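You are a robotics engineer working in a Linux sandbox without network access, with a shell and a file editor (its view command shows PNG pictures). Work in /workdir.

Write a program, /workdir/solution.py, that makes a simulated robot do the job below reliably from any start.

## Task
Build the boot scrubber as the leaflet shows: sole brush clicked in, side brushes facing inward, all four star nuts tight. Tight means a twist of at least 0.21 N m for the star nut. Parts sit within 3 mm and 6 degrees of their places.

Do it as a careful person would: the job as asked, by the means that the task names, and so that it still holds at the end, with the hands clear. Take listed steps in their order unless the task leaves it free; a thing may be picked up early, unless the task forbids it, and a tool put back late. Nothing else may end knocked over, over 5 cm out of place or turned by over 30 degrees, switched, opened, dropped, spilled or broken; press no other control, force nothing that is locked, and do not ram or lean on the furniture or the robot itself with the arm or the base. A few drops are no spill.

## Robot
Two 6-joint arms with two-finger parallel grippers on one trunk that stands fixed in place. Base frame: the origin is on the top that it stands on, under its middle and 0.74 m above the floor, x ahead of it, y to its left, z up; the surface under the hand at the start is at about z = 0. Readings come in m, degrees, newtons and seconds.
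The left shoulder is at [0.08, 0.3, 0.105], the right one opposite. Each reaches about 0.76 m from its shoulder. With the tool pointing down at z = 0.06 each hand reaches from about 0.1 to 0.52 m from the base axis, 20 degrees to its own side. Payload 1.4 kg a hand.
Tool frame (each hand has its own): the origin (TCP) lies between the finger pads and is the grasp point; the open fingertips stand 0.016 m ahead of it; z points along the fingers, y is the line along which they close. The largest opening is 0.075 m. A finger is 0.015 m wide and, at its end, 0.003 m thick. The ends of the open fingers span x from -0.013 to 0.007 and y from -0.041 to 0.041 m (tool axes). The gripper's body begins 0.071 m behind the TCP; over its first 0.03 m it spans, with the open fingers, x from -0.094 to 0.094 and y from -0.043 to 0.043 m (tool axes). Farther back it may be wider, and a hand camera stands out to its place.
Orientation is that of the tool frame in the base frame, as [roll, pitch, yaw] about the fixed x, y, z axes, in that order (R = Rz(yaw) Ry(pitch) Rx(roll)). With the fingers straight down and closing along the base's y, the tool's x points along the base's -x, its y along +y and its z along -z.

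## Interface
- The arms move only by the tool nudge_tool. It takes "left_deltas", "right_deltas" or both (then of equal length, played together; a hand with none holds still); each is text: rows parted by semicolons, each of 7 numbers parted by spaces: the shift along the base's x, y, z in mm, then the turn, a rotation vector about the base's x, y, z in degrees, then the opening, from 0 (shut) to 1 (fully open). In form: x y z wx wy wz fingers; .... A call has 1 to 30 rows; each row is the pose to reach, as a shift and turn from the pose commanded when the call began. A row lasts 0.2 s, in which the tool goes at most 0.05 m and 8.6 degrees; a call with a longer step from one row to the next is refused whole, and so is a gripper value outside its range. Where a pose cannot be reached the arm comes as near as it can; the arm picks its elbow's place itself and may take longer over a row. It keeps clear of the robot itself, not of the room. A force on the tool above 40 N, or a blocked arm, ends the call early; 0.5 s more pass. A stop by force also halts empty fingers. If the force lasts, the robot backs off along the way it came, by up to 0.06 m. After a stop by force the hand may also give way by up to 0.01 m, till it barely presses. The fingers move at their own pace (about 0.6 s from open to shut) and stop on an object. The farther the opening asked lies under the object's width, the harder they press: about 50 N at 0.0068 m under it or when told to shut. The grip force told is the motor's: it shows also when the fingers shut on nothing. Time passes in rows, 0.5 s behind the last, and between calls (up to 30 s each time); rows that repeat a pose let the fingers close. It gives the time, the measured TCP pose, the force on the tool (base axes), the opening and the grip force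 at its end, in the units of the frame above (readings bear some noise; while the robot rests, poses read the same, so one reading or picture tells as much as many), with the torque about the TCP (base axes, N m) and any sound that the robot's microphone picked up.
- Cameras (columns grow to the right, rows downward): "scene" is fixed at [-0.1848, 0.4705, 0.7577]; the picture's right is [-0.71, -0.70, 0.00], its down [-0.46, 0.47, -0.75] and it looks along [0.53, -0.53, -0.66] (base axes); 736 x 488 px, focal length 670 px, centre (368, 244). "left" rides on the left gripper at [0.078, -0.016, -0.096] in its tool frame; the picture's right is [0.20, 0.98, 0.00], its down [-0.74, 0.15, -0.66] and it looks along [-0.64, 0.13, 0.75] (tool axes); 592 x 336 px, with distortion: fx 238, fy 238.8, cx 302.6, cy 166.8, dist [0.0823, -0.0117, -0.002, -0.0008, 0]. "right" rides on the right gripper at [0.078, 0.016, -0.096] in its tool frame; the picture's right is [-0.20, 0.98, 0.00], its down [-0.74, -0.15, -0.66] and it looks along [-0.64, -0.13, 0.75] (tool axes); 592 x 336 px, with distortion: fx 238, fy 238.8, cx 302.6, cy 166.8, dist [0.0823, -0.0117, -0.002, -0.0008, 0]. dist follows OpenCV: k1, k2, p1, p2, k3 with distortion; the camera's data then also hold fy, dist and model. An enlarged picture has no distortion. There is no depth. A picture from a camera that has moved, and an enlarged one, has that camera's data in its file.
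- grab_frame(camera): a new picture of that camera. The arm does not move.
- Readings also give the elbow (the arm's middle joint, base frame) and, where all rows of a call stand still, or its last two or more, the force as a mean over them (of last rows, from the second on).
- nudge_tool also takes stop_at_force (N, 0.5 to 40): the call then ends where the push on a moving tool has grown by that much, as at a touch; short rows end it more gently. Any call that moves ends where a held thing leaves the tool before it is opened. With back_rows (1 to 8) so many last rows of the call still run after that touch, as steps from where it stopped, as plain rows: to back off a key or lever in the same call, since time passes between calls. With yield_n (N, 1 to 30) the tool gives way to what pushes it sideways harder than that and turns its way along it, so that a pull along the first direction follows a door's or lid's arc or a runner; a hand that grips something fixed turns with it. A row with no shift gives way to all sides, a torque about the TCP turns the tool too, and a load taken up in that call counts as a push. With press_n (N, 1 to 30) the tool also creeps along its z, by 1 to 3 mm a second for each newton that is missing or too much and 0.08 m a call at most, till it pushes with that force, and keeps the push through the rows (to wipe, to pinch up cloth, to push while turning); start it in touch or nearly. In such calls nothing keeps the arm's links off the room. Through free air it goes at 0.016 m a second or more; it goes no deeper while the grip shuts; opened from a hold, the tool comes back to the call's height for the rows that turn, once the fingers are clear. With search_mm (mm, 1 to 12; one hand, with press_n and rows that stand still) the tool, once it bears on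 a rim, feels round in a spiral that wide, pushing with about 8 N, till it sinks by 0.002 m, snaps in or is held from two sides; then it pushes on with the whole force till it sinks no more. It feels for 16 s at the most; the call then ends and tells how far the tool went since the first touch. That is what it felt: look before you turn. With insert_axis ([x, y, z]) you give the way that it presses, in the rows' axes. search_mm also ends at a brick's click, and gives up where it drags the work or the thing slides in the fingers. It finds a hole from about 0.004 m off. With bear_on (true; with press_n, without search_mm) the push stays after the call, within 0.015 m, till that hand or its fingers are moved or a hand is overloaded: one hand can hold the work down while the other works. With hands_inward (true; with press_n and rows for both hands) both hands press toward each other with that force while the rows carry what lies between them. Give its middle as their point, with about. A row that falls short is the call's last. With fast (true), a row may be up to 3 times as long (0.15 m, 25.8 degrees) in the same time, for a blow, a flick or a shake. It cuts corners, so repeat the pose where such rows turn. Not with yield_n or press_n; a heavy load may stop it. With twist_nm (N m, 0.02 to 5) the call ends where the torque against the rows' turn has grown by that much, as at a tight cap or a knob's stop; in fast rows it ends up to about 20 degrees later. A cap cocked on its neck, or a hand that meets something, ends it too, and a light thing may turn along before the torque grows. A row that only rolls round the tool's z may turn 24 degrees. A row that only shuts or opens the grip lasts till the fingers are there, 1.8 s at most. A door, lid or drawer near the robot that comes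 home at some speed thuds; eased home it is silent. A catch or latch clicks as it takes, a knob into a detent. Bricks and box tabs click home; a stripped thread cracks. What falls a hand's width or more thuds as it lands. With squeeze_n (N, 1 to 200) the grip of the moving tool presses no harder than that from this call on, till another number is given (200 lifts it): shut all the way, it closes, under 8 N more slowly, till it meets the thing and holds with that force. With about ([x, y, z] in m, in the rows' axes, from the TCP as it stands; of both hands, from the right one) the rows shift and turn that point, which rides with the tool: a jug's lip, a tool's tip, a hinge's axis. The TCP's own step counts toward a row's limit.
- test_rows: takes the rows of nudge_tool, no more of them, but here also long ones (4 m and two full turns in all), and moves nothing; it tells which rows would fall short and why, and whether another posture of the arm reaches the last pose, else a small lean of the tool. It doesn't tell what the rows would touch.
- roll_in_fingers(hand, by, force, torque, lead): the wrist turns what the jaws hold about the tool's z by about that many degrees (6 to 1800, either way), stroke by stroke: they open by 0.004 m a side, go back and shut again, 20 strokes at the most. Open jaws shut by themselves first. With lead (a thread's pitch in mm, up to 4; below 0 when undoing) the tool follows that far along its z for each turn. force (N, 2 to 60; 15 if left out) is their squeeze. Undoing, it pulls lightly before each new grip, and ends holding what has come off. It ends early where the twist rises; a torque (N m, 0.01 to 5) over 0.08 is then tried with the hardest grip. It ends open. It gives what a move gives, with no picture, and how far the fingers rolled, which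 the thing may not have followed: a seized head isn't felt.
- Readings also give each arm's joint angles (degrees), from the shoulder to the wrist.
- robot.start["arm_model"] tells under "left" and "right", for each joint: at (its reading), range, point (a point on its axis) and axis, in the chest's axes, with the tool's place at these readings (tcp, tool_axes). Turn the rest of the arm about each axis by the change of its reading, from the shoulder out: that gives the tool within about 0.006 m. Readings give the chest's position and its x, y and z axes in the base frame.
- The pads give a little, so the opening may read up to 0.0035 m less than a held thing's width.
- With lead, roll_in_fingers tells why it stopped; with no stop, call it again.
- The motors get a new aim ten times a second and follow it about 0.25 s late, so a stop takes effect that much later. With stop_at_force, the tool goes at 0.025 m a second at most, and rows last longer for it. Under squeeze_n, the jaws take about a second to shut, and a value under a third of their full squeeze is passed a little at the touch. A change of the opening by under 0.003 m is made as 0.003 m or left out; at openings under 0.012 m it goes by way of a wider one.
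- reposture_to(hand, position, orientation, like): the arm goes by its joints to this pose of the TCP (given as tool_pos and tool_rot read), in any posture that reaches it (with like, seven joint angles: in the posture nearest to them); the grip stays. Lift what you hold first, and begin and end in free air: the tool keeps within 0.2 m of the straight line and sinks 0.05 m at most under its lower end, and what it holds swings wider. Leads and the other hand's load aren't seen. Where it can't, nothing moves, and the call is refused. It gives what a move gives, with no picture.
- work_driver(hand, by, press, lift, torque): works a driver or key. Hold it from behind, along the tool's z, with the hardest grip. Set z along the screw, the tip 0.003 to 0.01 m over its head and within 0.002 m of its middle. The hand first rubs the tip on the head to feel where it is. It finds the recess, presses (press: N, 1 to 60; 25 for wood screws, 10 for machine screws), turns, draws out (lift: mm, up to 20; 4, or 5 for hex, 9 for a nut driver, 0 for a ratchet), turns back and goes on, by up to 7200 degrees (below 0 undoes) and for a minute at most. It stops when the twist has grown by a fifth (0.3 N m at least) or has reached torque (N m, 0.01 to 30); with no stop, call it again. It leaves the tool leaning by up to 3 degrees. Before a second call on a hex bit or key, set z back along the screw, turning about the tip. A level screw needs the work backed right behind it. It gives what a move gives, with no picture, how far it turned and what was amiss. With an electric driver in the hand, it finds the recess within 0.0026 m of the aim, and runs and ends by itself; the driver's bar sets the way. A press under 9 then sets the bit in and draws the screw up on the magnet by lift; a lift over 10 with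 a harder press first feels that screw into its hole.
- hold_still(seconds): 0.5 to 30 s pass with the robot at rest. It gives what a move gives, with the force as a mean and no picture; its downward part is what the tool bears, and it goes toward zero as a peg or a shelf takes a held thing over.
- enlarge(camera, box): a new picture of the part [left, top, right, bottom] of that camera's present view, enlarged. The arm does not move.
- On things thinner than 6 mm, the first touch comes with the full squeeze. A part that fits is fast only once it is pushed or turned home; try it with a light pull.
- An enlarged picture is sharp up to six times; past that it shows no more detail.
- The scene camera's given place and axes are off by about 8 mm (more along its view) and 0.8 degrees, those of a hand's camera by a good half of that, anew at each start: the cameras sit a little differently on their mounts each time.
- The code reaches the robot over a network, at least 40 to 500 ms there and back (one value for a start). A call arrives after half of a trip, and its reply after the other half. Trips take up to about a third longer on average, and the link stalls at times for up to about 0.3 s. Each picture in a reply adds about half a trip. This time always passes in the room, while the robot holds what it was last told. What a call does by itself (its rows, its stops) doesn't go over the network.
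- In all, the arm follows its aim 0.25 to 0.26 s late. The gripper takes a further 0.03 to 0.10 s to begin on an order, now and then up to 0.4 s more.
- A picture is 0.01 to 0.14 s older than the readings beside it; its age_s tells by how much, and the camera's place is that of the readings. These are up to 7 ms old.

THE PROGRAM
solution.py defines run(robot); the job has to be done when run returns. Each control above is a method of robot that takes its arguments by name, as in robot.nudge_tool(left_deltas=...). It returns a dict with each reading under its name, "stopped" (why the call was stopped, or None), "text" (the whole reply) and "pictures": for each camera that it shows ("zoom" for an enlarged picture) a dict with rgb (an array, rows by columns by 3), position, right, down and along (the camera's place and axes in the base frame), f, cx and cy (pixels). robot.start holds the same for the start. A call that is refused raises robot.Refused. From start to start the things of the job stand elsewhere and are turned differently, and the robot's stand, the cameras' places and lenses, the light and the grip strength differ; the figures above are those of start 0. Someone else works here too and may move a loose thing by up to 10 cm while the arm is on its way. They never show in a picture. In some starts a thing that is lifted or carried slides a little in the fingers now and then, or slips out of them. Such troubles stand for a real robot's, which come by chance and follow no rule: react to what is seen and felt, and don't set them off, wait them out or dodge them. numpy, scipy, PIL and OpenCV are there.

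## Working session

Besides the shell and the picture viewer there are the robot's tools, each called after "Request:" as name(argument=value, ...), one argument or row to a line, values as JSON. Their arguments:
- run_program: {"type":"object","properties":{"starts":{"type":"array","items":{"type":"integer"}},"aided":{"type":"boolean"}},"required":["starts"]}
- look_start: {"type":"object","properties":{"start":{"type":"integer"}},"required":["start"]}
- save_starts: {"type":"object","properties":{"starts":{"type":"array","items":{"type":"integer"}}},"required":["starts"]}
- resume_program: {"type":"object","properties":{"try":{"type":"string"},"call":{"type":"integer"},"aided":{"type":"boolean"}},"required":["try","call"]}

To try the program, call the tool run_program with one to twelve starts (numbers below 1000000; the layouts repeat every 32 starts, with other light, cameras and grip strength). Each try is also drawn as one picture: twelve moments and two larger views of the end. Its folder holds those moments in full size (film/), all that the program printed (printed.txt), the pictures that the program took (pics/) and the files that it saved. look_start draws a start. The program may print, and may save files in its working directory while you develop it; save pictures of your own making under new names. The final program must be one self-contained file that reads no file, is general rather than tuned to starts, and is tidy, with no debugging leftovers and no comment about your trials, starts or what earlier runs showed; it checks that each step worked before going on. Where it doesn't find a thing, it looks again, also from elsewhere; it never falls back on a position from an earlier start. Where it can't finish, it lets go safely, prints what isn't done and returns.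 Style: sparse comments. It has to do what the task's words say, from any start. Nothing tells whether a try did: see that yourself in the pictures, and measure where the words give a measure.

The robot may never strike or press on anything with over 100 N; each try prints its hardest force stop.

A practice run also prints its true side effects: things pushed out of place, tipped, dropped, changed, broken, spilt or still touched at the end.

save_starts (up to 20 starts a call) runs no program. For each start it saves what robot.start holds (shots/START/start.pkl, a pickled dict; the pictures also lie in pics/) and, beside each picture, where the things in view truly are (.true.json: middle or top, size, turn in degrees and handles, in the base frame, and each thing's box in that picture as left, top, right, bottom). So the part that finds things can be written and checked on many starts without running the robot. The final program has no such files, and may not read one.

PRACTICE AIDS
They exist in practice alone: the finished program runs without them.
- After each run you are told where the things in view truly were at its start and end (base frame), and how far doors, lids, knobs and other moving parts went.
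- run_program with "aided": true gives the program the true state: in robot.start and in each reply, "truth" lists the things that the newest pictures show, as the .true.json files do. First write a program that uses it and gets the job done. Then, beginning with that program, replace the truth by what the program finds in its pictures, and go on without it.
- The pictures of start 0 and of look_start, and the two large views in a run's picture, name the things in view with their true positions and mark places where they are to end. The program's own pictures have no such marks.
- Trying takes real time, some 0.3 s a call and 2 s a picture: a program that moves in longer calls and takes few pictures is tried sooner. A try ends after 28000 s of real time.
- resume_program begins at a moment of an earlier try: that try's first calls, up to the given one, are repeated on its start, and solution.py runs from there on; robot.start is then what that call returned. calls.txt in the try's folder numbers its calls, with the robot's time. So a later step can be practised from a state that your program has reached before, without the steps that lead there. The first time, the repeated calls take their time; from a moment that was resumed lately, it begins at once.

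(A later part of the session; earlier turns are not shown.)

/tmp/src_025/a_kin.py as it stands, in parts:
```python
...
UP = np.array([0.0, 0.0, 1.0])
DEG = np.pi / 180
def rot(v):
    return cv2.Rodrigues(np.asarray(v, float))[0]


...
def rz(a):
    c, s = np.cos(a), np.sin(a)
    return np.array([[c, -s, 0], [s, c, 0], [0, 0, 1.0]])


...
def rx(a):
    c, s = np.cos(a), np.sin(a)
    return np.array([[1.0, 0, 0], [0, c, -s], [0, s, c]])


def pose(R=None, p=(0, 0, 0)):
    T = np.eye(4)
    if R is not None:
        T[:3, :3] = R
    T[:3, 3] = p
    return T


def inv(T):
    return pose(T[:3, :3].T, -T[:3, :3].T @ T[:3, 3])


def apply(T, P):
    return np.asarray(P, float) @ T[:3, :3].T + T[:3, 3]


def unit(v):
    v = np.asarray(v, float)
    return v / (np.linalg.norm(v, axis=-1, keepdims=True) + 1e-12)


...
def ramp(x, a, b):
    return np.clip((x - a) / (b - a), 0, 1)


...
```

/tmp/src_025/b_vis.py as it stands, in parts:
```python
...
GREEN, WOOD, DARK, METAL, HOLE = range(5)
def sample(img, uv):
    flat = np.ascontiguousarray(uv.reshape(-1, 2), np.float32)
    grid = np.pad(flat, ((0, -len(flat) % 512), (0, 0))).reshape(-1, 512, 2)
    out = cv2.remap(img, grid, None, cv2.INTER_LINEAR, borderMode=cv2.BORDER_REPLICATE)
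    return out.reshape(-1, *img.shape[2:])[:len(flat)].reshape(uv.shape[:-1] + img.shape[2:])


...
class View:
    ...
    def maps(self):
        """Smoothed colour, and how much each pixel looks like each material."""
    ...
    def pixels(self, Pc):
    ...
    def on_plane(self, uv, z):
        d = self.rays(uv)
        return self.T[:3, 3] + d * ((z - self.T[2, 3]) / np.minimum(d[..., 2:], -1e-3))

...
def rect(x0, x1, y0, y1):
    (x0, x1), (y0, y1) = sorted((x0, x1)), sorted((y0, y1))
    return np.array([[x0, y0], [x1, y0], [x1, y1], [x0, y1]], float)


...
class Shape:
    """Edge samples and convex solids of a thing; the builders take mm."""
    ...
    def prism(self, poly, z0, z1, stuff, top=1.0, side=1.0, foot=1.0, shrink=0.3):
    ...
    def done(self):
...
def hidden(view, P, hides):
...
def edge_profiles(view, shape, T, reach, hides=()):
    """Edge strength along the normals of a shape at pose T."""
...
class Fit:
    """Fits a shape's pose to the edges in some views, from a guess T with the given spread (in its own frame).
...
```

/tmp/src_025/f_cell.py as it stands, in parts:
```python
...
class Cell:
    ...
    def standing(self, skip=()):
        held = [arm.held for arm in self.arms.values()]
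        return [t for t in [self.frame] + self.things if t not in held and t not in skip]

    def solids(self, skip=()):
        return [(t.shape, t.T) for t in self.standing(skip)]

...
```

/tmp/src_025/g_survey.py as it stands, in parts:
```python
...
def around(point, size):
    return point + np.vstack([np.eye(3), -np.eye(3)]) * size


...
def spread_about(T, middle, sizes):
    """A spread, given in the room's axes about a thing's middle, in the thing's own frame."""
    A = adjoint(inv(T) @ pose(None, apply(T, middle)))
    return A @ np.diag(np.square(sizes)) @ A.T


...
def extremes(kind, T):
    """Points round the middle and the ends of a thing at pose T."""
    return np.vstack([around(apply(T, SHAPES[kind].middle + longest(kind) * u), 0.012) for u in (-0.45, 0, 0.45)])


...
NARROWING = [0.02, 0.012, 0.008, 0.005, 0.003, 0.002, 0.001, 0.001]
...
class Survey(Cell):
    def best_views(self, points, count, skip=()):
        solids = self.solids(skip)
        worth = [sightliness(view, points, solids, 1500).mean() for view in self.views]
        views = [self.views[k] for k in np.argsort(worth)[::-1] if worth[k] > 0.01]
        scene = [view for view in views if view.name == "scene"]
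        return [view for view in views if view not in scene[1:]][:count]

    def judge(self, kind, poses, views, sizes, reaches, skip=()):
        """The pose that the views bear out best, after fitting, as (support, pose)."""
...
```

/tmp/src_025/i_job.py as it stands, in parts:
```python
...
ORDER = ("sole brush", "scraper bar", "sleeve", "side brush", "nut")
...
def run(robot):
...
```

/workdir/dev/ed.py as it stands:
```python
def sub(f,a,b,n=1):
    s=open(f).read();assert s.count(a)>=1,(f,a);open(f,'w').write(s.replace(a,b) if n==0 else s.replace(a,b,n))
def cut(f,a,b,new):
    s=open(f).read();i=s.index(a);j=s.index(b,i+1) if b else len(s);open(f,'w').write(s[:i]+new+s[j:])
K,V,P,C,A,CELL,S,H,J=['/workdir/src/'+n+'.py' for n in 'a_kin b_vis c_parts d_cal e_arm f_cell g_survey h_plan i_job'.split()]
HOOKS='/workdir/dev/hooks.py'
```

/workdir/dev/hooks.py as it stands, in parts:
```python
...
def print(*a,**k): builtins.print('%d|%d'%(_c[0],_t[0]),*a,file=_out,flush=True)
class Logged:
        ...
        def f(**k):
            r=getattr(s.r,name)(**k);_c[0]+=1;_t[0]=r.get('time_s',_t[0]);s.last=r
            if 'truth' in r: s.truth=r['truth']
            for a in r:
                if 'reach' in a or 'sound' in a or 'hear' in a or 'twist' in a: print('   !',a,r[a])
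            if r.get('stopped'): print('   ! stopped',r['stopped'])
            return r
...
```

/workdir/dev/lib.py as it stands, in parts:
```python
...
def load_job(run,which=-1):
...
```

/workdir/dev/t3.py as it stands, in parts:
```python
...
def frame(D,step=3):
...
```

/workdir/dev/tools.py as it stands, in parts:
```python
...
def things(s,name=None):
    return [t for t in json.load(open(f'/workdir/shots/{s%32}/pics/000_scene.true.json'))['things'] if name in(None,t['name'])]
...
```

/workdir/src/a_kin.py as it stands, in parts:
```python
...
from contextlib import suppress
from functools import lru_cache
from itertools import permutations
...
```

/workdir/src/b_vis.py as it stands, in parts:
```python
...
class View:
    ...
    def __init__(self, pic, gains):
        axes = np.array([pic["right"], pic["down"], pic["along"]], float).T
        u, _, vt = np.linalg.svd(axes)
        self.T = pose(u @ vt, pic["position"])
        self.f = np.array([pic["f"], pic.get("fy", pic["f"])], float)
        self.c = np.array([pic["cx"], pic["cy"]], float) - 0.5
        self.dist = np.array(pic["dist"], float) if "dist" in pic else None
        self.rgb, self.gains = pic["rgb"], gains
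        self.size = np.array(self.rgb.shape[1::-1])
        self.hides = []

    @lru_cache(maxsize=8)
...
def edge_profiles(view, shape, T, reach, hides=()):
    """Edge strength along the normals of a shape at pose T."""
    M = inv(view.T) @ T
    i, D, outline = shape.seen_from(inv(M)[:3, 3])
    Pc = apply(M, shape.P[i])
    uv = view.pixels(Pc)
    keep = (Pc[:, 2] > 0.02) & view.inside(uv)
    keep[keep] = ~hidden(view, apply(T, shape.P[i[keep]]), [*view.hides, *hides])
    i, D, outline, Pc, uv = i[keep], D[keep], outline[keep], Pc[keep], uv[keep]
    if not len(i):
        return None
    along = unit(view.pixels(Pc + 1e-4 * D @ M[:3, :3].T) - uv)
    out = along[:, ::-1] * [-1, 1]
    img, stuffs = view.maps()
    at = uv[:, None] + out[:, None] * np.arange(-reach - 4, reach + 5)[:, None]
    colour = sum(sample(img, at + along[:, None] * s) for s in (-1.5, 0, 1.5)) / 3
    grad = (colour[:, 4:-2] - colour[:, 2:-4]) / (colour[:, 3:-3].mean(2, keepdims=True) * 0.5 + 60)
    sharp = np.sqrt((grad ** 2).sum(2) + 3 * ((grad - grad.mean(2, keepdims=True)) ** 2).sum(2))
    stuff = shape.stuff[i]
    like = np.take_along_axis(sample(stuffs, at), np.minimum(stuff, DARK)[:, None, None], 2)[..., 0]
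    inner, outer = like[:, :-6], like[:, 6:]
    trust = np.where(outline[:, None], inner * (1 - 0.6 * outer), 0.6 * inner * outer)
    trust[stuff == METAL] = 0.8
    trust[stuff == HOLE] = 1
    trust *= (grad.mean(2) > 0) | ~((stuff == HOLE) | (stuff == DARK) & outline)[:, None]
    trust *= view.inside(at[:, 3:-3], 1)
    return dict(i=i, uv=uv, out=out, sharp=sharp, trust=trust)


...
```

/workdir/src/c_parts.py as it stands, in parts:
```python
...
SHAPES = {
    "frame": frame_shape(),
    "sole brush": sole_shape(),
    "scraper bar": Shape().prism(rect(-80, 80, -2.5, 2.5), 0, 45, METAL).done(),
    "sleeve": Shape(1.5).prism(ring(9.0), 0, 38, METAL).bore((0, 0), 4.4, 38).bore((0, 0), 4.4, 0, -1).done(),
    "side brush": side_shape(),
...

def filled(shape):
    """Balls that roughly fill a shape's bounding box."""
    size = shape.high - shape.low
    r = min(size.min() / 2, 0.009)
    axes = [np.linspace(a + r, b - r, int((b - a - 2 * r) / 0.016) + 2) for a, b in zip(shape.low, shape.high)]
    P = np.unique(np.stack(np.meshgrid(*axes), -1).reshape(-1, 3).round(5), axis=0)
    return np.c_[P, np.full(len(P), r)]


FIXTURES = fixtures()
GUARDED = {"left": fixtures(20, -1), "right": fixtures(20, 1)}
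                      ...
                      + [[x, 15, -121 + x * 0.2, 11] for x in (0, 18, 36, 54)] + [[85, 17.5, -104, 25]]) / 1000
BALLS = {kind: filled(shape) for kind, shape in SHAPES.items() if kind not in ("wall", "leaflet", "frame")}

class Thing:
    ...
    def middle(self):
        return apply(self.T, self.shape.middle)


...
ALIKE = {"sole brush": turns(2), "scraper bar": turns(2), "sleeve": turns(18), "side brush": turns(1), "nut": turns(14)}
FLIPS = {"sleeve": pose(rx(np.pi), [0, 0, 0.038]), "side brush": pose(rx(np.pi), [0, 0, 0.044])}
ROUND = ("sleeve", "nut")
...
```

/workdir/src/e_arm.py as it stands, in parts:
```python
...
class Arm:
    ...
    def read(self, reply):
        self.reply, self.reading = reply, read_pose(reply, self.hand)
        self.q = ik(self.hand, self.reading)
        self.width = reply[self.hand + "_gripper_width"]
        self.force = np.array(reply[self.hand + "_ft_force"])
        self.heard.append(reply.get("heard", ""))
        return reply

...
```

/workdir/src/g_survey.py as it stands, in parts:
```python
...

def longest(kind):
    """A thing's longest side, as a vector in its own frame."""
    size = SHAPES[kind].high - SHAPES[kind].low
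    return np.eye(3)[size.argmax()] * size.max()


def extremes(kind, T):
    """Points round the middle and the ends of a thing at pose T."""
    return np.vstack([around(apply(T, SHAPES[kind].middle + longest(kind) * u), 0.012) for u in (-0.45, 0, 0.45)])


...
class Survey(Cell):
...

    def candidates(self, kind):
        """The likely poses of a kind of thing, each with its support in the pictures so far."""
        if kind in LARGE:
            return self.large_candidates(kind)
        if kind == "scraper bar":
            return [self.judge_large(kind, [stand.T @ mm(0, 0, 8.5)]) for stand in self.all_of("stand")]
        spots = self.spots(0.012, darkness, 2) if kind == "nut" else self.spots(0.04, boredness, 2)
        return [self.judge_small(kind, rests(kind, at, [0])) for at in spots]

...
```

View /workdir/dev/v/a.png

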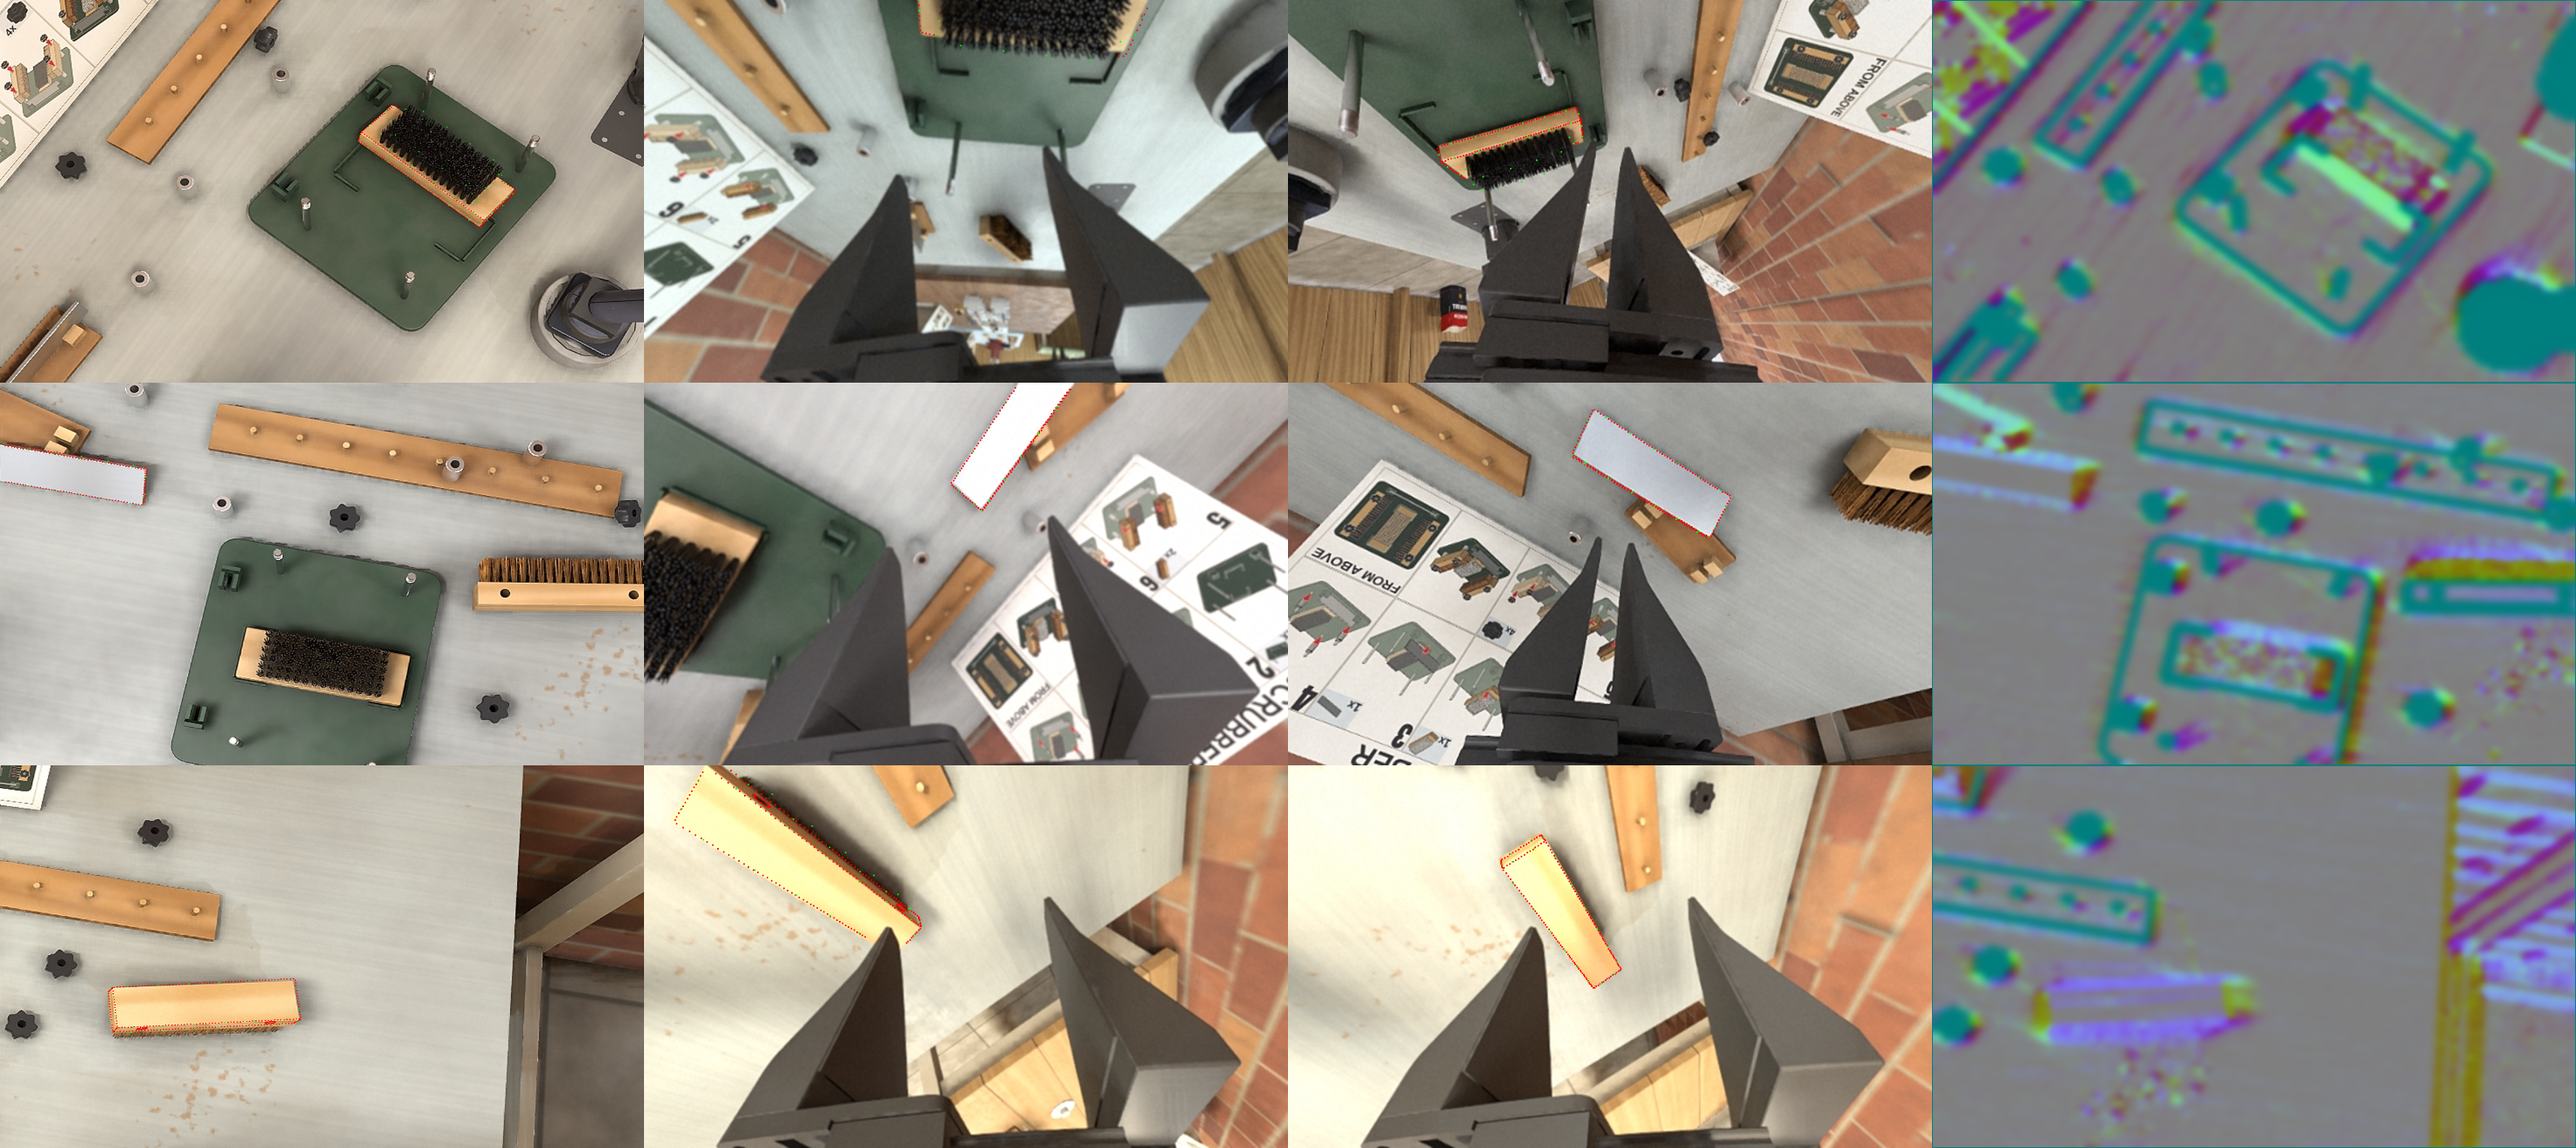

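```bash
cd /workdir && python3 - <<'E'
exec(open('/workdir/dev/ed.py').read())
open('/workdir/src/fz_tumbled.py','w').write('''

# ---------------------------------------------------------------- a part that lies any way up

def longest(kind):
    """A thing's longest side, as a vector in its own frame."""
    size = SHAPES[kind].high - SHAPES[kind].low
    return np.eye(3)[size.argmax()] * size.max()


def faces(kind):
    """The rotations that lay a part on one of its sides."""
    R = Rotation.create_group("O").as_matrix().round()
    return R if kind in ROUND else R[R[:, 2] @ longest(kind) == 0]


@lru_cache
def boxed(kind):
    """A coarse stand-in for a part, made of boxes."""
    s = Shape(max(longest(kind).max() * 1000 / 6, 12))
    for low, high in SHAPES[kind].boxes * 1000:
        s.prism(rect(low[0], high[0], low[1], high[1]), low[2], high[2], METAL)
    return s.done()


def stray_edges(view, known, near):
    """The edges that no known thing explains, by their doubled angles, and where there could be any."""
    img, scale = np.log(view.maps()[0] + 30), view.f[0] / np.linalg.norm(near - view.T[:3, 3])
    gx, gy = cv2.Sobel(img, -1, 1, 0), cv2.Sobel(img, -1, 0, 1)
    cos, sin = (gy * gy - gx * gx).sum(2), -2 * (gx * gy).sum(2)
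    uv = np.stack(np.meshgrid(*[np.arange(3, n, 6) for n in view.size]), -1)
    screens = [(t.shape, t.T) for t in known if t.kind in ("leaflet", "wall")]
    free = ~hidden(view, view.on_plane(uv.reshape(-1, 2), near[2]), view.hides + screens)
    free = cv2.erode(cv2.resize(np.float32(free).reshape(uv.shape[:2]), img.shape[1::-1]), np.ones((9, 9)))
    for thing in known:
        e = edge_profiles(view, thing.shape, thing.T, 1)
        for u in e["uv"].astype(int) if e else ():
            cv2.circle(free, tuple(u), int(0.003 * scale + 2), 0, -1)
    full = np.hypot(cos, sin) + 0.1
    return cv2.merge([cos / full * free, sin / full * free, free]), scale


def smeared(field, px):
    field = cv2.GaussianBlur(field, (0, 0), px)
    size = np.hypot(field[..., :1], field[..., 1:2]) + 1e-6
    field[..., :2] *= np.tanh(size * max(px / 2, 1)) / size
    field[[0, -1]] = field[:, [0, -1]] = 0
    return field


def likeness(fields, box, R, p):
    """How well a box shape lies along the edges, at each of these rotations and middles."""
    total, count = 0, 0.5 * len(box.P)
    P, D, n1, n2 = (np.float32(v) for v in (box.P - box.middle, box.D, box.n1, box.n2))
    for view, field in fields:
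        M = inv(view.T)
        Rc, pc = np.float32(M[:3, :3] @ R).transpose(0, 2, 1), np.float32(apply(M, p))[:, None]
        Pc, Dc, eye = P @ Rc + pc, D @ Rc, -(Rc @ pc.transpose(0, 2, 1))[..., 0]
        shown = (eye @ n1.T > (P * n1).sum(1)) | (eye @ n2.T > (P * n2).sum(1))
        u, v = (Dc[..., k] * Pc[..., 2] - Pc[..., k] * Dc[..., 2] for k in (0, 1))
        cos, sin, free = np.moveaxis(sample(field, view.pixels(Pc)), 2, 0)
        total = total + (shown * (cos * (u * u - v * v) + sin * 2 * u * v) / (u * u + v * v + 1e-12)).sum(1)
        count = count + (shown * free).sum(1)
    return total / count


def rummage(kind, near, spread, views, known, rng):
    """Rough poses of a part near a point: many random ones, each led to the edges about it."""
    box, length, n = boxed(kind), longest(kind).max(), int(20000 + 8e6 * spread ** 2 * (3 if kind in ROUND else 1))
    arms = np.linalg.norm((box.high - box.middle) * (1 - np.eye(3)), axis=1)

    def turned(v):
        return Rotation.from_rotvec(v).as_matrix()

    def lowest(R):
        return -((box.corners - box.middle) @ R[:, 2].T).min(0)

    R = turned(np.outer(rng.uniform(0, 2 * np.pi, n), UP)) @ turned(rng.normal(0, 0.3, (n, 3)) * rng.integers(2, size=(n, 1)))
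    R = R @ rng.choice(faces(kind), n)
    p = np.c_[near[:2] + rng.normal(0, spread, (n, 2)), lowest(R) + rng.choice([0, 0, 0, 0.008, 0.015, 0.015, 0.03, 0.06], n)]
    edges = [stray_edges(view, known, near) for view in views]
    for blur, keep, tries in (0.022, 2000, 12), (0.015, 1000, 16), (0.01, 400, 24), (0.005, 200, 30):
        blur *= np.sqrt(length)
        fields = [(view, smeared(field, blur * scale)) for view, (field, scale) in zip(views, edges)]
        score = np.concatenate([likeness(fields, box, R[k:k + 2000], p[k:k + 2000]) for k in range(0, len(p), 2000)])
        R, p, score = (v[np.argsort(-score)[:keep]] for v in (R, p, score))
        for _ in range(tries):
            S, q = R @ turned(rng.normal(0, 0.7 * blur, (keep, 3)) / arms), p + rng.normal(0, 0.7 * blur, (keep, 3))
            q[:, 2] = np.maximum(q[:, 2], lowest(S) - 0.002)
            new = likeness(fields, box, S, q)
            better = new > score
            R[better], p[better], score[better] = S[better], q[better], new[better]
    best = []
    for k in np.argsort(-score):
        if all(np.linalg.norm(p[k] - p[j]) > 0.01 for j in best):
            best.append(k)
    return [pose(R[k], p[k] - R[k] @ box.middle) for k in best[:5]]
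''')
cut(S,'def longest(kind):','def extremes','')
sub(S,'''    def candidates(self, kind):''','''    def judge_freely(self, kind, T, views):
        """Judges a rough pose, and that pose rolled onto the part's other sides."""
        shape, hides = SHAPES[kind], self.solids()
        rolls = [rot(unit(longest(kind)) * k * np.pi / 2) for k in range(4)]
        rolls = {"sleeve": rolls[:1], "scraper bar": rolls[:1], "nut": [rx(a) @ rz(b) for a in (0, np.pi) for b in (0, 0.3, 0.6)]}.get(kind, rolls)
        poses = [T @ pose(R, shape.middle - R @ shape.middle) for R in rolls]
        fits = [Fit(views, shape, T, spread_about(T, shape.middle, [0.006] * 3 + [0.15] * 3), NARROWING[2:-1], hides) for T in poses]
        poses = [fit.T for fit in sorted(fits, key=lambda fit: fit.support)[-2:]]
        return self.judge(kind, poses, views, [0.002] * 3 + [0.1 if kind in ROUND else 0.015] * 3, NARROWING[4:])

    def tumbled(self, kind, near, spread, close=()):
        """The likely poses of a part that may lie any way up near a point."""
        views = [*close, *self.best_views(around(near, spread + 0.01), 6 - len(close))]
        return [self.judge_freely(kind, T, close or self.best_views(extremes(kind, T), 5))
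                for T in rummage(kind, near, spread, views, self.standing(), self.rng)]

    def candidates(self, kind):''')
sub(P,'''FLIPS = {"sleeve": pose(rx(np.pi), [0, 0, 0.038]), "side brush": pose(rx(np.pi), [0, 0, 0.044])}''',
'''FLIPS = {kind: pose(rx(np.pi), UP * SHAPES[kind].high[2]) for kind in ("scraper bar", "sleeve", "side brush")}''')
E
cat > dev/rum2.py <<'E'
exec(open('/workdir/dev/lib.py').read())
from multiprocessing import Pool
def one(run):
    job=load_job(run,0);out=[];rng=np.random.default_rng(2)
    for t in list(job.things):
        if t.kind not in ORDER or (len(sys.argv)>1 and t.kind not in sys.argv[1:]): continue
        job.things.remove(t)
        near=t.middle()+np.r_[rng.normal(0,0.05,2),0];near[2]=.02
        t0=time.process_time();res=job.tumbled(t.kind,near,0.08);dt=time.process_time()-t0
        job.things.append(t)
        res=sorted(res,key=lambda r:-r[0])
        def err(T):
            d=np.linalg.norm(apply(T,t.shape.middle)-t.middle())*1000
            a=np.arccos(min(1,abs(T[:3,2]@t.T[:3,2]) if t.kind in FLIPS else T[:3,2]@t.T[:3,2]))/DEG
            return d,a
        d,a=err(res[0][1])
        out.append('%s %-11s off %3.0f %s %4.1fs '%(run[-2:],t.kind,np.linalg.norm(near-t.middle())*1000,'ok ' if d<5 and a<15 else 'BAD',dt)+' '.join('%.2f(%.0f,%.0f)'%(s,*err(T)) for s,T in res))
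    return out
if __name__=='__main__':
  cv2.setNumThreads(1)
  with Pool(os.cpu_count()) as p:
    for o in p.imap(one,['025_start%d'%n for n in(64,71,72,75,79,87,91,93,94)]): print('\n'.join(o))
E
nproc; export OMP_NUM_THREADS=1 OPENBLAS_NUM_THREADS=1; time python3 dev/rum2.py "sole brush" "scraper bar" "side brush"
```

```text
2
64 sole brush  off  28 ok   7.0s 0.50(1,1) 0.50(1,2) 0.40(26,4) 0.35(13,7) 0.34(16,13)
64 side brush  off 124 ok   7.6s 0.87(1,1) 0.78(5,9) 0.62(20,0) 0.50(20,16) 0.22(17,87)
64 side brush  off 107 ok   7.6s 0.82(2,0) 0.82(2,1) 0.62(15,2) 0.58(28,2) 0.13(33,21)
64 scraper bar off  43 BAD  3.7s 0.88(17,46) 0.88(18,46) 0.79(1,2) 0.63(9,12) 0.00(147,78)
71 sole brush  off  28 ok   7.0s 0.71(1,1) 0.65(1,1) 0.33(161,146) 0.19(142,150) 0.17(133,155)
71 side brush  off 124 ok   8.0s 0.86(0,0) 0.86(0,0) 0.86(0,0) 0.70(5,10) 0.21(26,3)
71 side brush  off 107 ok   7.8s 0.59(2,5) 0.41(31,5) 0.37(32,87) 0.09(27,82) 0.06(34,82)
71 scraper bar off  43 ok   4.0s 0.84(3,1) 0.84(4,4) 0.74(11,27) 0.74(11,28) 0.59(18,32)
72 sole brush  off  28 ok   7.2s 0.65(1,2) 0.54(9,7) 0.49(20,12) 0.41(25,3) 0.24(23,161)
72 side brush  off 124 ok   8.0s 0.87(0,1) 0.14(389,31) 0.12(381,31) 0.08(365,31) 0.07(388,29)
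72 side brush  off 107 ok   7.1s 0.86(1,0) 0.86(1,0) 0.86(1,0) 0.36(29,72) 0.20(28,10)
72 scraper bar off  43 ok   3.8s 0.81(0,2) 0.75(7,4) 0.73(9,4) 0.68(9,6) 0.65(19,51)
75 sole brush  off  28 ok   8.2s 0.67(1,1) 0.52(14,2) 0.50(9,8) 0.49(11,5) 0.45(23,2)
75 side brush  off 124 ok   7.7s 0.89(1,0) 0.89(1,0) 0.89(0,0) 0.30(24,1) 0.12(44,72)
75 side brush  off 107 ok   8.0s 0.84(1,0) 0.64(10,9) 0.54(26,16) 0.46(35,29) 0.42(40,10)
75 scraper bar off  43 ok   3.7s 0.85(0,1) 0.77(16,42) 0.66(5,7) 0.63(225,28) 0.49(214,69)
79 sole brush  off  28 ok   7.3s 0.65(2,1) 0.61(0,0) 0.59(1,0) 0.37(20,1) 0.33(24,18)
79 side brush  off 124 ok   7.9s 0.87(1,1) 0.87(1,1) 0.52(18,16) 0.22(38,61) 0.20(33,24)
79 side brush  off 107 BAD  7.2s 0.67(5,14) 0.55(10,12) 0.33(291,38) 0.18(31,78) 0.16(28,73)
79 scraper bar off  43 ok   3.8s 0.77(1,2) 0.62(210,89) 0.61(207,64) 0.61(193,13) 0.48(146,90)
87 sole brush  off  28 ok   7.5s 0.71(1,1) 0.71(1,1) 0.45(17,24) 0.33(33,67) 0.28(39,70)
87 side brush  off 124 ok   8.1s 0.88(1,0) 0.65(28,1) 0.08(414,27) 0.01(327,24) 0.00(330,23)
87 side brush  off 107 ok   7.5s 0.81(0,1) 0.15(310,37) 0.09(260,39) 0.08(251,41) 0.05(263,56)
87 scraper bar off  43 ok   4.0s 0.82(1,3) 0.82(0,2) 0.60(25,34) 0.56(25,35) 0.56(21,11)
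91 sole brush  off  28 ok   7.5s 0.68(1,1) 0.68(2,1) 0.38(24,25) 0.21(92,125) 0.14(95,126)
91 side brush  off 124 ok   6.6s 0.85(1,0) 0.85(1,0) 0.51(22,60) 0.46(27,0) 0.37(27,0)
91 side brush  off 107 ok   7.2s 0.89(1,1) 0.44(13,55) 0.21(26,86) 0.01(289,30) 0.00(273,36)
91 scraper bar off  43 ok   4.0s 0.84(0,2) 0.83(1,3) 0.71(11,1) 0.67(12,32) 0.47(283,24)
93 sole brush  off  28 ok   8.2s 0.66(1,3) 0.66(1,3) 0.21(48,48) 0.16(163,161) 0.11(162,14)
93 side brush  off 124 ok   7.6s 0.89(0,0) 0.55(13,0) 0.55(7,2) 0.38(28,0) 0.36(13,15)
93 side brush  off 107 ok   7.6s 0.68(1,0) 0.68(1,0) 0.33(33,87) 0.29(25,79) 0.20(24,80)
93 scraper bar off  43 ok   3.7s 0.74(2,7) 0.74(2,3) 0.73(291,16) 0.67(233,75) 0.53(206,68)
94 sole brush  off  28 ok   7.2s 0.66(1,1) 0.66(1,0) 0.44(148,92) 0.41(24,3) 0.00(342,160)
94 side brush  off 124 ok   7.7s 0.86(0,0) 0.81(1,0) 0.19(289,34) 0.18(306,34) 0.12(286,34)
94 side brush  off 107 ok   7.5s 0.76(1,0) 0.54(30,1) 0.17(37,89) 0.15(31,89) 0.08(32,88)
94 scraper bar off  43 ok   3.8s 0.84(1,2) 0.68(8,5) 0.60(14,31) 0.57(16,56)
real	2m14.640s
user	4m3.519s
sys	0m0.788s
```

```bash
cd /workdir && python3 - <<'E'
exec(open('/workdir/dev/ed.py').read())
Z='/workdir/src/fz_tumbled.py'
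open(HOOKS.replace('hooks','ed'),'a').write("Z='/workdir/src/fz_tumbled.py'\n")
cut(Z,'def stray_edges','def smeared','''def masked(view, known, near):
    """A copy of a view in which the robot and the edges of known things don't count."""
    view = copy(view)
    view.scale = view.f[0] / np.linalg.norm(near - view.T[:3, 3])
    uv = np.stack(np.meshgrid(*[np.arange(3, n, 6) for n in view.size]), -1)
    screens = [(t.shape, t.T) for t in known if t.kind in ("leaflet", "wall")]
    free = ~hidden(view, view.on_plane(uv.reshape(-1, 2), near[2]), view.hides + screens)
    free = cv2.erode(cv2.resize(np.float32(free).reshape(uv.shape[:2]), tuple(view.size)), np.ones((9, 9)))
    for thing in known:
        e = edge_profiles(view, thing.shape, thing.T, 1)
        for u in e["uv"].astype(int) if e else ():
            cv2.circle(free, tuple(u), int(0.003 * view.scale + 2), 0, -1)
    view.free = free
    return view


def stray_edges(view):
    """The edges of a masked view, by their doubled angles, and where there could be any."""
    img = np.log(view.maps()[0] + 30)
    gx, gy = cv2.Sobel(img, -1, 1, 0), cv2.Sobel(img, -1, 0, 1)
    cos, sin = (gy * gy - gx * gx).sum(2), -2 * (gx * gy).sum(2)
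    full = np.hypot(cos, sin) + 0.1
    return cv2.merge([cos / full, sin / full, full / full]) * view.free[..., None]


''')
sub(Z,'def rummage(kind, near, spread, views, known, rng)','def rummage(kind, near, spread, views, rng)')
sub(Z,'[stray_edges(view, known, near) for view in views]','[stray_edges(view) for view in views]')
sub(Z,'smeared(field, blur * scale)) for view, (field, scale) in zip','smeared(field, blur * view.scale)) for view, field in zip')
sub(K,'from functools import lru_cache','from copy import copy\nfrom functools import lru_cache, partial')
sub(V,'        self.hides = []\n','        self.hides, self.free = [], None\n')
sub(V,'''    keep[keep] = ~hidden(view, apply(T, shape.P[i[keep]])''','''    if view.free is not None and keep.any():
        keep &= sample(view.free, uv) > 0.5
    keep[keep] = ~hidden(view, apply(T, shape.P[i[keep]])''')
cut(S,'    def judge_freely','    def candidates','''    def at_rest(self, kind, T):
        """How well a pose suits a part that lies on what is known, neither in it nor afloat, from 0 to 1."""
        P, r = apply(T, BALLS[kind][:, :3]), BALLS[kind][:, 3]
        gap = min(apply(T, SHAPES[kind].corners)[:, 2].min(), *(shape.gap(apply(inv(S), P), r) for shape, S in self.solids()))
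        return ramp(gap, -0.012, -0.003) * ramp(gap, 0.03, 0.005)

    def judge_freely(self, kind, T, views):
        """Judges a rough pose, and that pose rolled onto the part's other sides."""
        shape, hides = SHAPES[kind], self.solids()
        rolls = [rot(unit(longest(kind)) * k * np.pi / 2) for k in range(4 if "brush" in kind else 1)]
        rolls = [rx(a) @ rz(b) for a in (0, np.pi) for b in (0, 0.3, 0.6)] if kind == "nut" else rolls
        poses = [T @ pose(R, shape.middle - R @ shape.middle) for R in rolls]
        fits = [Fit(views, shape, T, spread_about(T, shape.middle, [0.006] * 3 + [0.15] * 3), NARROWING[2:-1], hides) for T in poses]
        poses = [fit.T for fit in sorted(fits, key=lambda fit: fit.support)[-2:]]
        support, T = self.judge(kind, poses, views, [0.002] * 3 + [0.1 if kind in ROUND else 0.015] * 3, NARROWING[4:])
        return support * self.at_rest(kind, T), T

    def tumbled(self, kind, near, spread, close=()):
        """The likely poses of a part that may lie any way up near a point."""
        def best(points, count):
            return [masked(view, self.standing(), points.mean(0)) for view in [*close, *self.best_views(points, count - len(close))]]

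        poses = rummage(kind, near, spread, best(around(near, spread + 0.01), 6), self.rng)
        return [self.judge_freely(kind, T, best(extremes(kind, T), 5)) for T in poses]

''')
cut(P,'def filled(shape):','FIXTURES =','''def filled(low, high):
    """Balls that roughly fill a box."""
    r = min((high - low).min() / 2, 0.009)
    axes = [np.linspace(a + r, b - r, int((b - a - 2 * r) / 0.016) + 2) for a, b in zip(low, high)]
    P = np.unique(np.stack(np.meshgrid(*axes), -1).reshape(-1, 3).round(5), axis=0)
    return np.c_[P, np.full(len(P), r)]


''')
sub(P,'''BALLS = {kind: filled(shape) for kind, shape in SHAPES.items() if kind not in ("wall", "leaflet", "frame")}''',
'''BALLS = {kind: filled(SHAPES[kind].low, SHAPES[kind].high) for kind in ("scraper bar", "sleeve", "side brush", "nut")}
BALLS["sole brush"] = np.vstack([filled(*box) for box in SHAPES["sole brush"].boxes])''')
E
export OMP_NUM_THREADS=1 OPENBLAS_NUM_THREADS=1; time python3 dev/rum2.py "scraper bar" "sole brush"; sed -i 's/(64,71,72,75,79,87,91,93,94)/(64,71,75,79,87,94)/' dev/rum2.py;  time python3 dev/rum2.py nut sleeve
```

```text
64 sole brush  off  28 ok   8.4s 0.51(1,1) 0.51(1,1) 0.40(26,4) 0.35(13,7) 0.34(16,13)
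64 scraper bar off 124 ok   4.6s 0.82(1,3) 0.81(2,3) 0.47(11,7) 0.29(163,8) 0.19(164,87)
71 sole brush  off  28 ok   8.6s 0.71(1,1) 0.65(1,1) 0.02(161,166) 0.00(142,151) 0.00(135,149)
71 scraper bar off 124 ok   4.7s 0.80(2,1) 0.65(12,26) 0.62(12,18) 0.58(21,26) 0.55(16,8)
72 sole brush  off  28 ok   8.4s 0.66(1,2) 0.55(9,7) 0.50(20,12) 0.35(26,3) 0.25(23,162)
72 scraper bar off 124 ok   5.0s 0.81(0,1) 0.81(1,1) 0.72(11,28) 0.52(12,10) 0.00(239,85)
75 sole brush  off  28 ok   9.5s 0.67(1,1) 0.52(14,2) 0.50(9,8) 0.50(11,5) 0.45(23,2)
75 scraper bar off 124 ok   5.3s 0.82(0,0) 0.38(216,7) 0.22(236,76) 0.17(234,79) 0.00(236,74)
79 sole brush  off  28 ok   9.1s 0.61(1,0) 0.60(2,1) 0.59(2,1) 0.37(19,1) 0.13(24,18)
79 scraper bar off 124 ok   5.0s 0.76(1,3) 0.68(10,27) 0.61(11,25) 0.61(17,25) 0.28(23,30)
87 sole brush  off  28 ok   8.9s 0.70(1,1) 0.70(1,1) 0.45(18,24) 0.27(39,70) 0.26(34,66)
87 scraper bar off 124 ok   5.3s 0.70(3,1) 0.60(5,14) 0.52(11,20) 0.46(12,32) 0.38(21,29)
91 sole brush  off  28 ok   8.7s 0.69(1,1) 0.68(2,1) 0.38(24,25) 0.00(89,122) 0.00(91,144)
91 scraper bar off 124 ok   5.3s 0.80(1,3) 0.76(14,37) 0.64(8,1) 0.61(25,42) 0.37(10,3)
93 sole brush  off  28 ok   8.8s 0.67(1,2) 0.67(1,2) 0.21(48,48) 0.01(163,162) 0.00(162,163)
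93 scraper bar off 124 ok   5.3s 0.73(4,14) 0.69(2,5) 0.21(230,46) 0.14(246,47) 0.00(233,74)
94 sole brush  off  28 ok   8.7s 0.66(1,1) 0.66(1,0) 0.42(24,3) 0.00(342,160) 0.00(143,178)
94 scraper bar off 124 ok   5.1s 0.84(1,2) 0.53(9,18) 0.50(10,17) 0.47(24,57) 0.39(19,55)
64 sleeve      off  28 BAD  5.6s 0.09(105,77) 0.00(85,23) 0.00(63,76) 0.00(75,6) 0.00(67,86)
64 sleeve      off 124 BAD  6.1s 0.10(123,88) 0.08(136,89) 0.02(138,78) 0.02(127,81) 0.00(92,82)
64 sleeve      off 107 BAD  5.0s 0.07(100,59) 0.00(289,79) 0.00(300,28) 0.00(282,66) 0.00(296,29)
64 sleeve      off  42 BAD  6.2s 0.33(120,71) 0.15(261,85) 0.04(109,59) 0.00(148,23) 0.00(258,84)
64 nut         off  33 ok   8.6s 0.74(2,6) 0.16(187,103) 0.11(196,50) 0.00(203,40) 0.00(209,125)
64 nut         off  53 ok   8.9s 0.67(1,2) 0.03(129,107) 0.00(104,100) 0.00(111,98) 0.00(117,85)
64 nut         off  44 ok   8.0s 0.68(2,6) 0.68(1,4) 0.18(105,88) 0.00(131,86) 0.00(128,168)
64 nut         off  24 BAD  8.1s 0.01(237,46) 0.00(204,134) 0.00(206,88) 0.00(211,132) -0.00(237,13)
71 sleeve      off  28 BAD  6.5s 0.33(69,41) 0.13(204,59) 0.02(178,63) 0.00(191,60) 0.00(97,16)
71 sleeve      off 124 BAD  6.0s 0.10(297,84) 0.07(277,86) 0.06(261,84) 0.00(272,65) 0.00(108,84)
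71 sleeve      off 107 BAD  6.2s 0.30(175,85) 0.28(196,57) 0.27(149,69) 0.20(164,47) 0.00(209,55)
71 sleeve      off  42 BAD  6.0s 0.06(286,70) 0.00(310,32) 0.00(293,59) 0.00(339,58) 0.00(290,62)
71 nut         off  33 ok   7.1s 0.73(1,6) 0.71(1,2) 0.04(170,40)
71 nut         off  52 ok   8.1s 0.68(2,7) 0.09(71,77) 0.00(56,146) 0.00(91,76) 0.00(54,40)
71 nut         off  43 ok   7.6s 0.68(2,7) 0.64(2,11) 0.00(165,162) 0.00(161,31) 0.00(154,153)
71 nut         off  24 ok   9.1s 0.67(1,2) 0.44(9,98) 0.00(172,85) 0.00(194,61) 0.00(161,48)
75 sleeve      off  29 BAD  6.1s 0.12(131,78) 0.11(221,86) 0.07(207,85) 0.00(129,77) 0.00(172,78)
75 sleeve      off 124 BAD  6.0s 0.24(245,70) 0.00(251,61) 0.00(238,71) 0.00(242,57) 0.00(247,68)
75 sleeve      off 107 BAD  6.3s 0.46(310,88) 0.41(135,68) 0.13(203,68) 0.07(125,88) 0.00(138,80)
75 sleeve      off  42 BAD  6.2s 0.11(176,85) 0.00(147,76) 0.00(154,77) 0.00(148,77) 0.00(165,70)
75 nut         off  33 BAD  8.9s 0.16(77,80) 0.00(149,35) 0.00(157,32) 0.00(161,120) 0.00(151,105)
75 nut         off  52 ok   9.4s 0.72(1,8) 0.00(203,152) 0.00(245,12) 0.00(189,29) 0.00(198,29)
75 nut         off  44 ok   8.5s 0.74(2,4) 0.00(145,24) 0.00(155,168) 0.00(166,80) 0.00(130,126)
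75 nut         off  24 BAD  9.0s 0.00(128,128) 0.00(94,53) 0.00(151,56) 0.00(121,57) 0.00(76,65)
79 sleeve      off  28 BAD  6.4s 0.55(126,37) 0.24(131,45) 0.17(132,57) 0.00(146,57) 0.00(151,63)
79 sleeve      off 124 BAD  6.2s 0.32(156,44) 0.16(157,48) 0.00(165,57) 0.00(162,57) 0.00(168,61)
79 sleeve      off 107 BAD  5.5s 0.28(169,7) 0.22(182,74) 0.16(193,85) 0.00(181,87) 0.00(165,88)
79 sleeve      off  42 BAD  6.1s 0.22(257,78) 0.00(146,72) 0.00(148,65) 0.00(150,81) 0.00(148,60)
79 nut         off  33 BAD  7.5s 0.25(146,45) 0.21(181,110) 0.14(173,87) 0.00(274,34) -0.00(154,80)
79 nut         off  53 ok   9.5s 0.71(2,7) 0.05(99,89) 0.00(84,93) 0.00(88,70) 0.00(97,32)
79 nut         off  44 BAD  7.3s 0.00(163,75) 0.00(168,135) 0.00(171,144) 0.00(176,145) 0.00(214,154)
79 nut         off  24 BAD  8.8s 0.00(50,61) 0.00(43,125) 0.00(93,66) 0.00(52,86) 0.00(42,57)
87 sleeve      off  28 BAD  6.4s 0.14(168,87) 0.12(109,88) 0.12(108,89) 0.02(126,82) 0.01(141,88)
87 sleeve      off 124 BAD  6.9s 0.50(164,48) 0.34(168,49) 0.30(180,44) 0.00(181,43) 0.00(178,67)
87 sleeve      off 107 BAD  6.4s 0.40(90,21) 0.24(104,33) 0.00(106,74) 0.00(72,41) 0.00(70,65)
87 sleeve      off  42 BAD  6.8s 0.07(121,45) 0.03(198,43) 0.00(195,68) 0.00(202,46) 0.00(234,79)
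87 nut         off  33 ok   9.1s 0.74(2,4) 0.06(304,33) 0.06(271,43) -0.00(286,29) -0.00(269,147)
87 nut         off  53 ok   9.0s 0.74(3,5) 0.16(198,101) 0.12(240,71) 0.00(300,13) 0.00(257,126)
87 nut         off  45 ok   9.5s 0.68(4,9) 0.00(307,35) -0.00(239,90) -0.00(289,33) -0.00(260,79)
87 nut         off  25 ok  10.1s 0.73(2,6) 0.72(2,2) 0.17(73,63) 0.14(177,152) 0.13(76,62)
94 sleeve      off  28 BAD  5.7s 0.18(142,48) 0.00(110,88) 0.00(124,8) 0.00(142,86) 0.00(118,88)
94 sleeve      off 124 BAD  6.5s 0.12(155,75) 0.11(149,71) 0.10(128,83) 0.00(150,70) 0.00(129,75)
94 sleeve      off 107 BAD  6.2s 0.18(154,60) 0.00(233,72) 0.00(183,60) 0.00(293,87) 0.00(207,75)
94 nut         off  44 ok   9.7s 0.73(1,5) 0.10(126,107) 0.06(258,105) 0.00(217,25) 0.00(214,142)
94 nut         off  33 BAD  6.7s 0.00(243,113) 0.00(229,64) 0.00(235,65) 0.00(223,65) 0.00(219,66)
94 nut         off  53 BAD  9.6s 0.00(110,6) 0.00(115,13) 0.00(286,100) 0.00(276,165) 0.00(96,86)
94 nut         off  44 BAD  9.5s 0.18(188,80) 0.01(120,12) 0.00(209,84) 0.00(99,66) 0.00(208,29)
94 sleeve      off  26 BAD  6.1s 0.00(257,59) 0.00(255,55) 0.00(270,56) 0.00(269,59) 0.00(207,20)
real	1m13.519s
user	2m10.374s
sys	0m0.563s

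real	3m2.945s
user	5m58.539s
sys	0m0.802s
```

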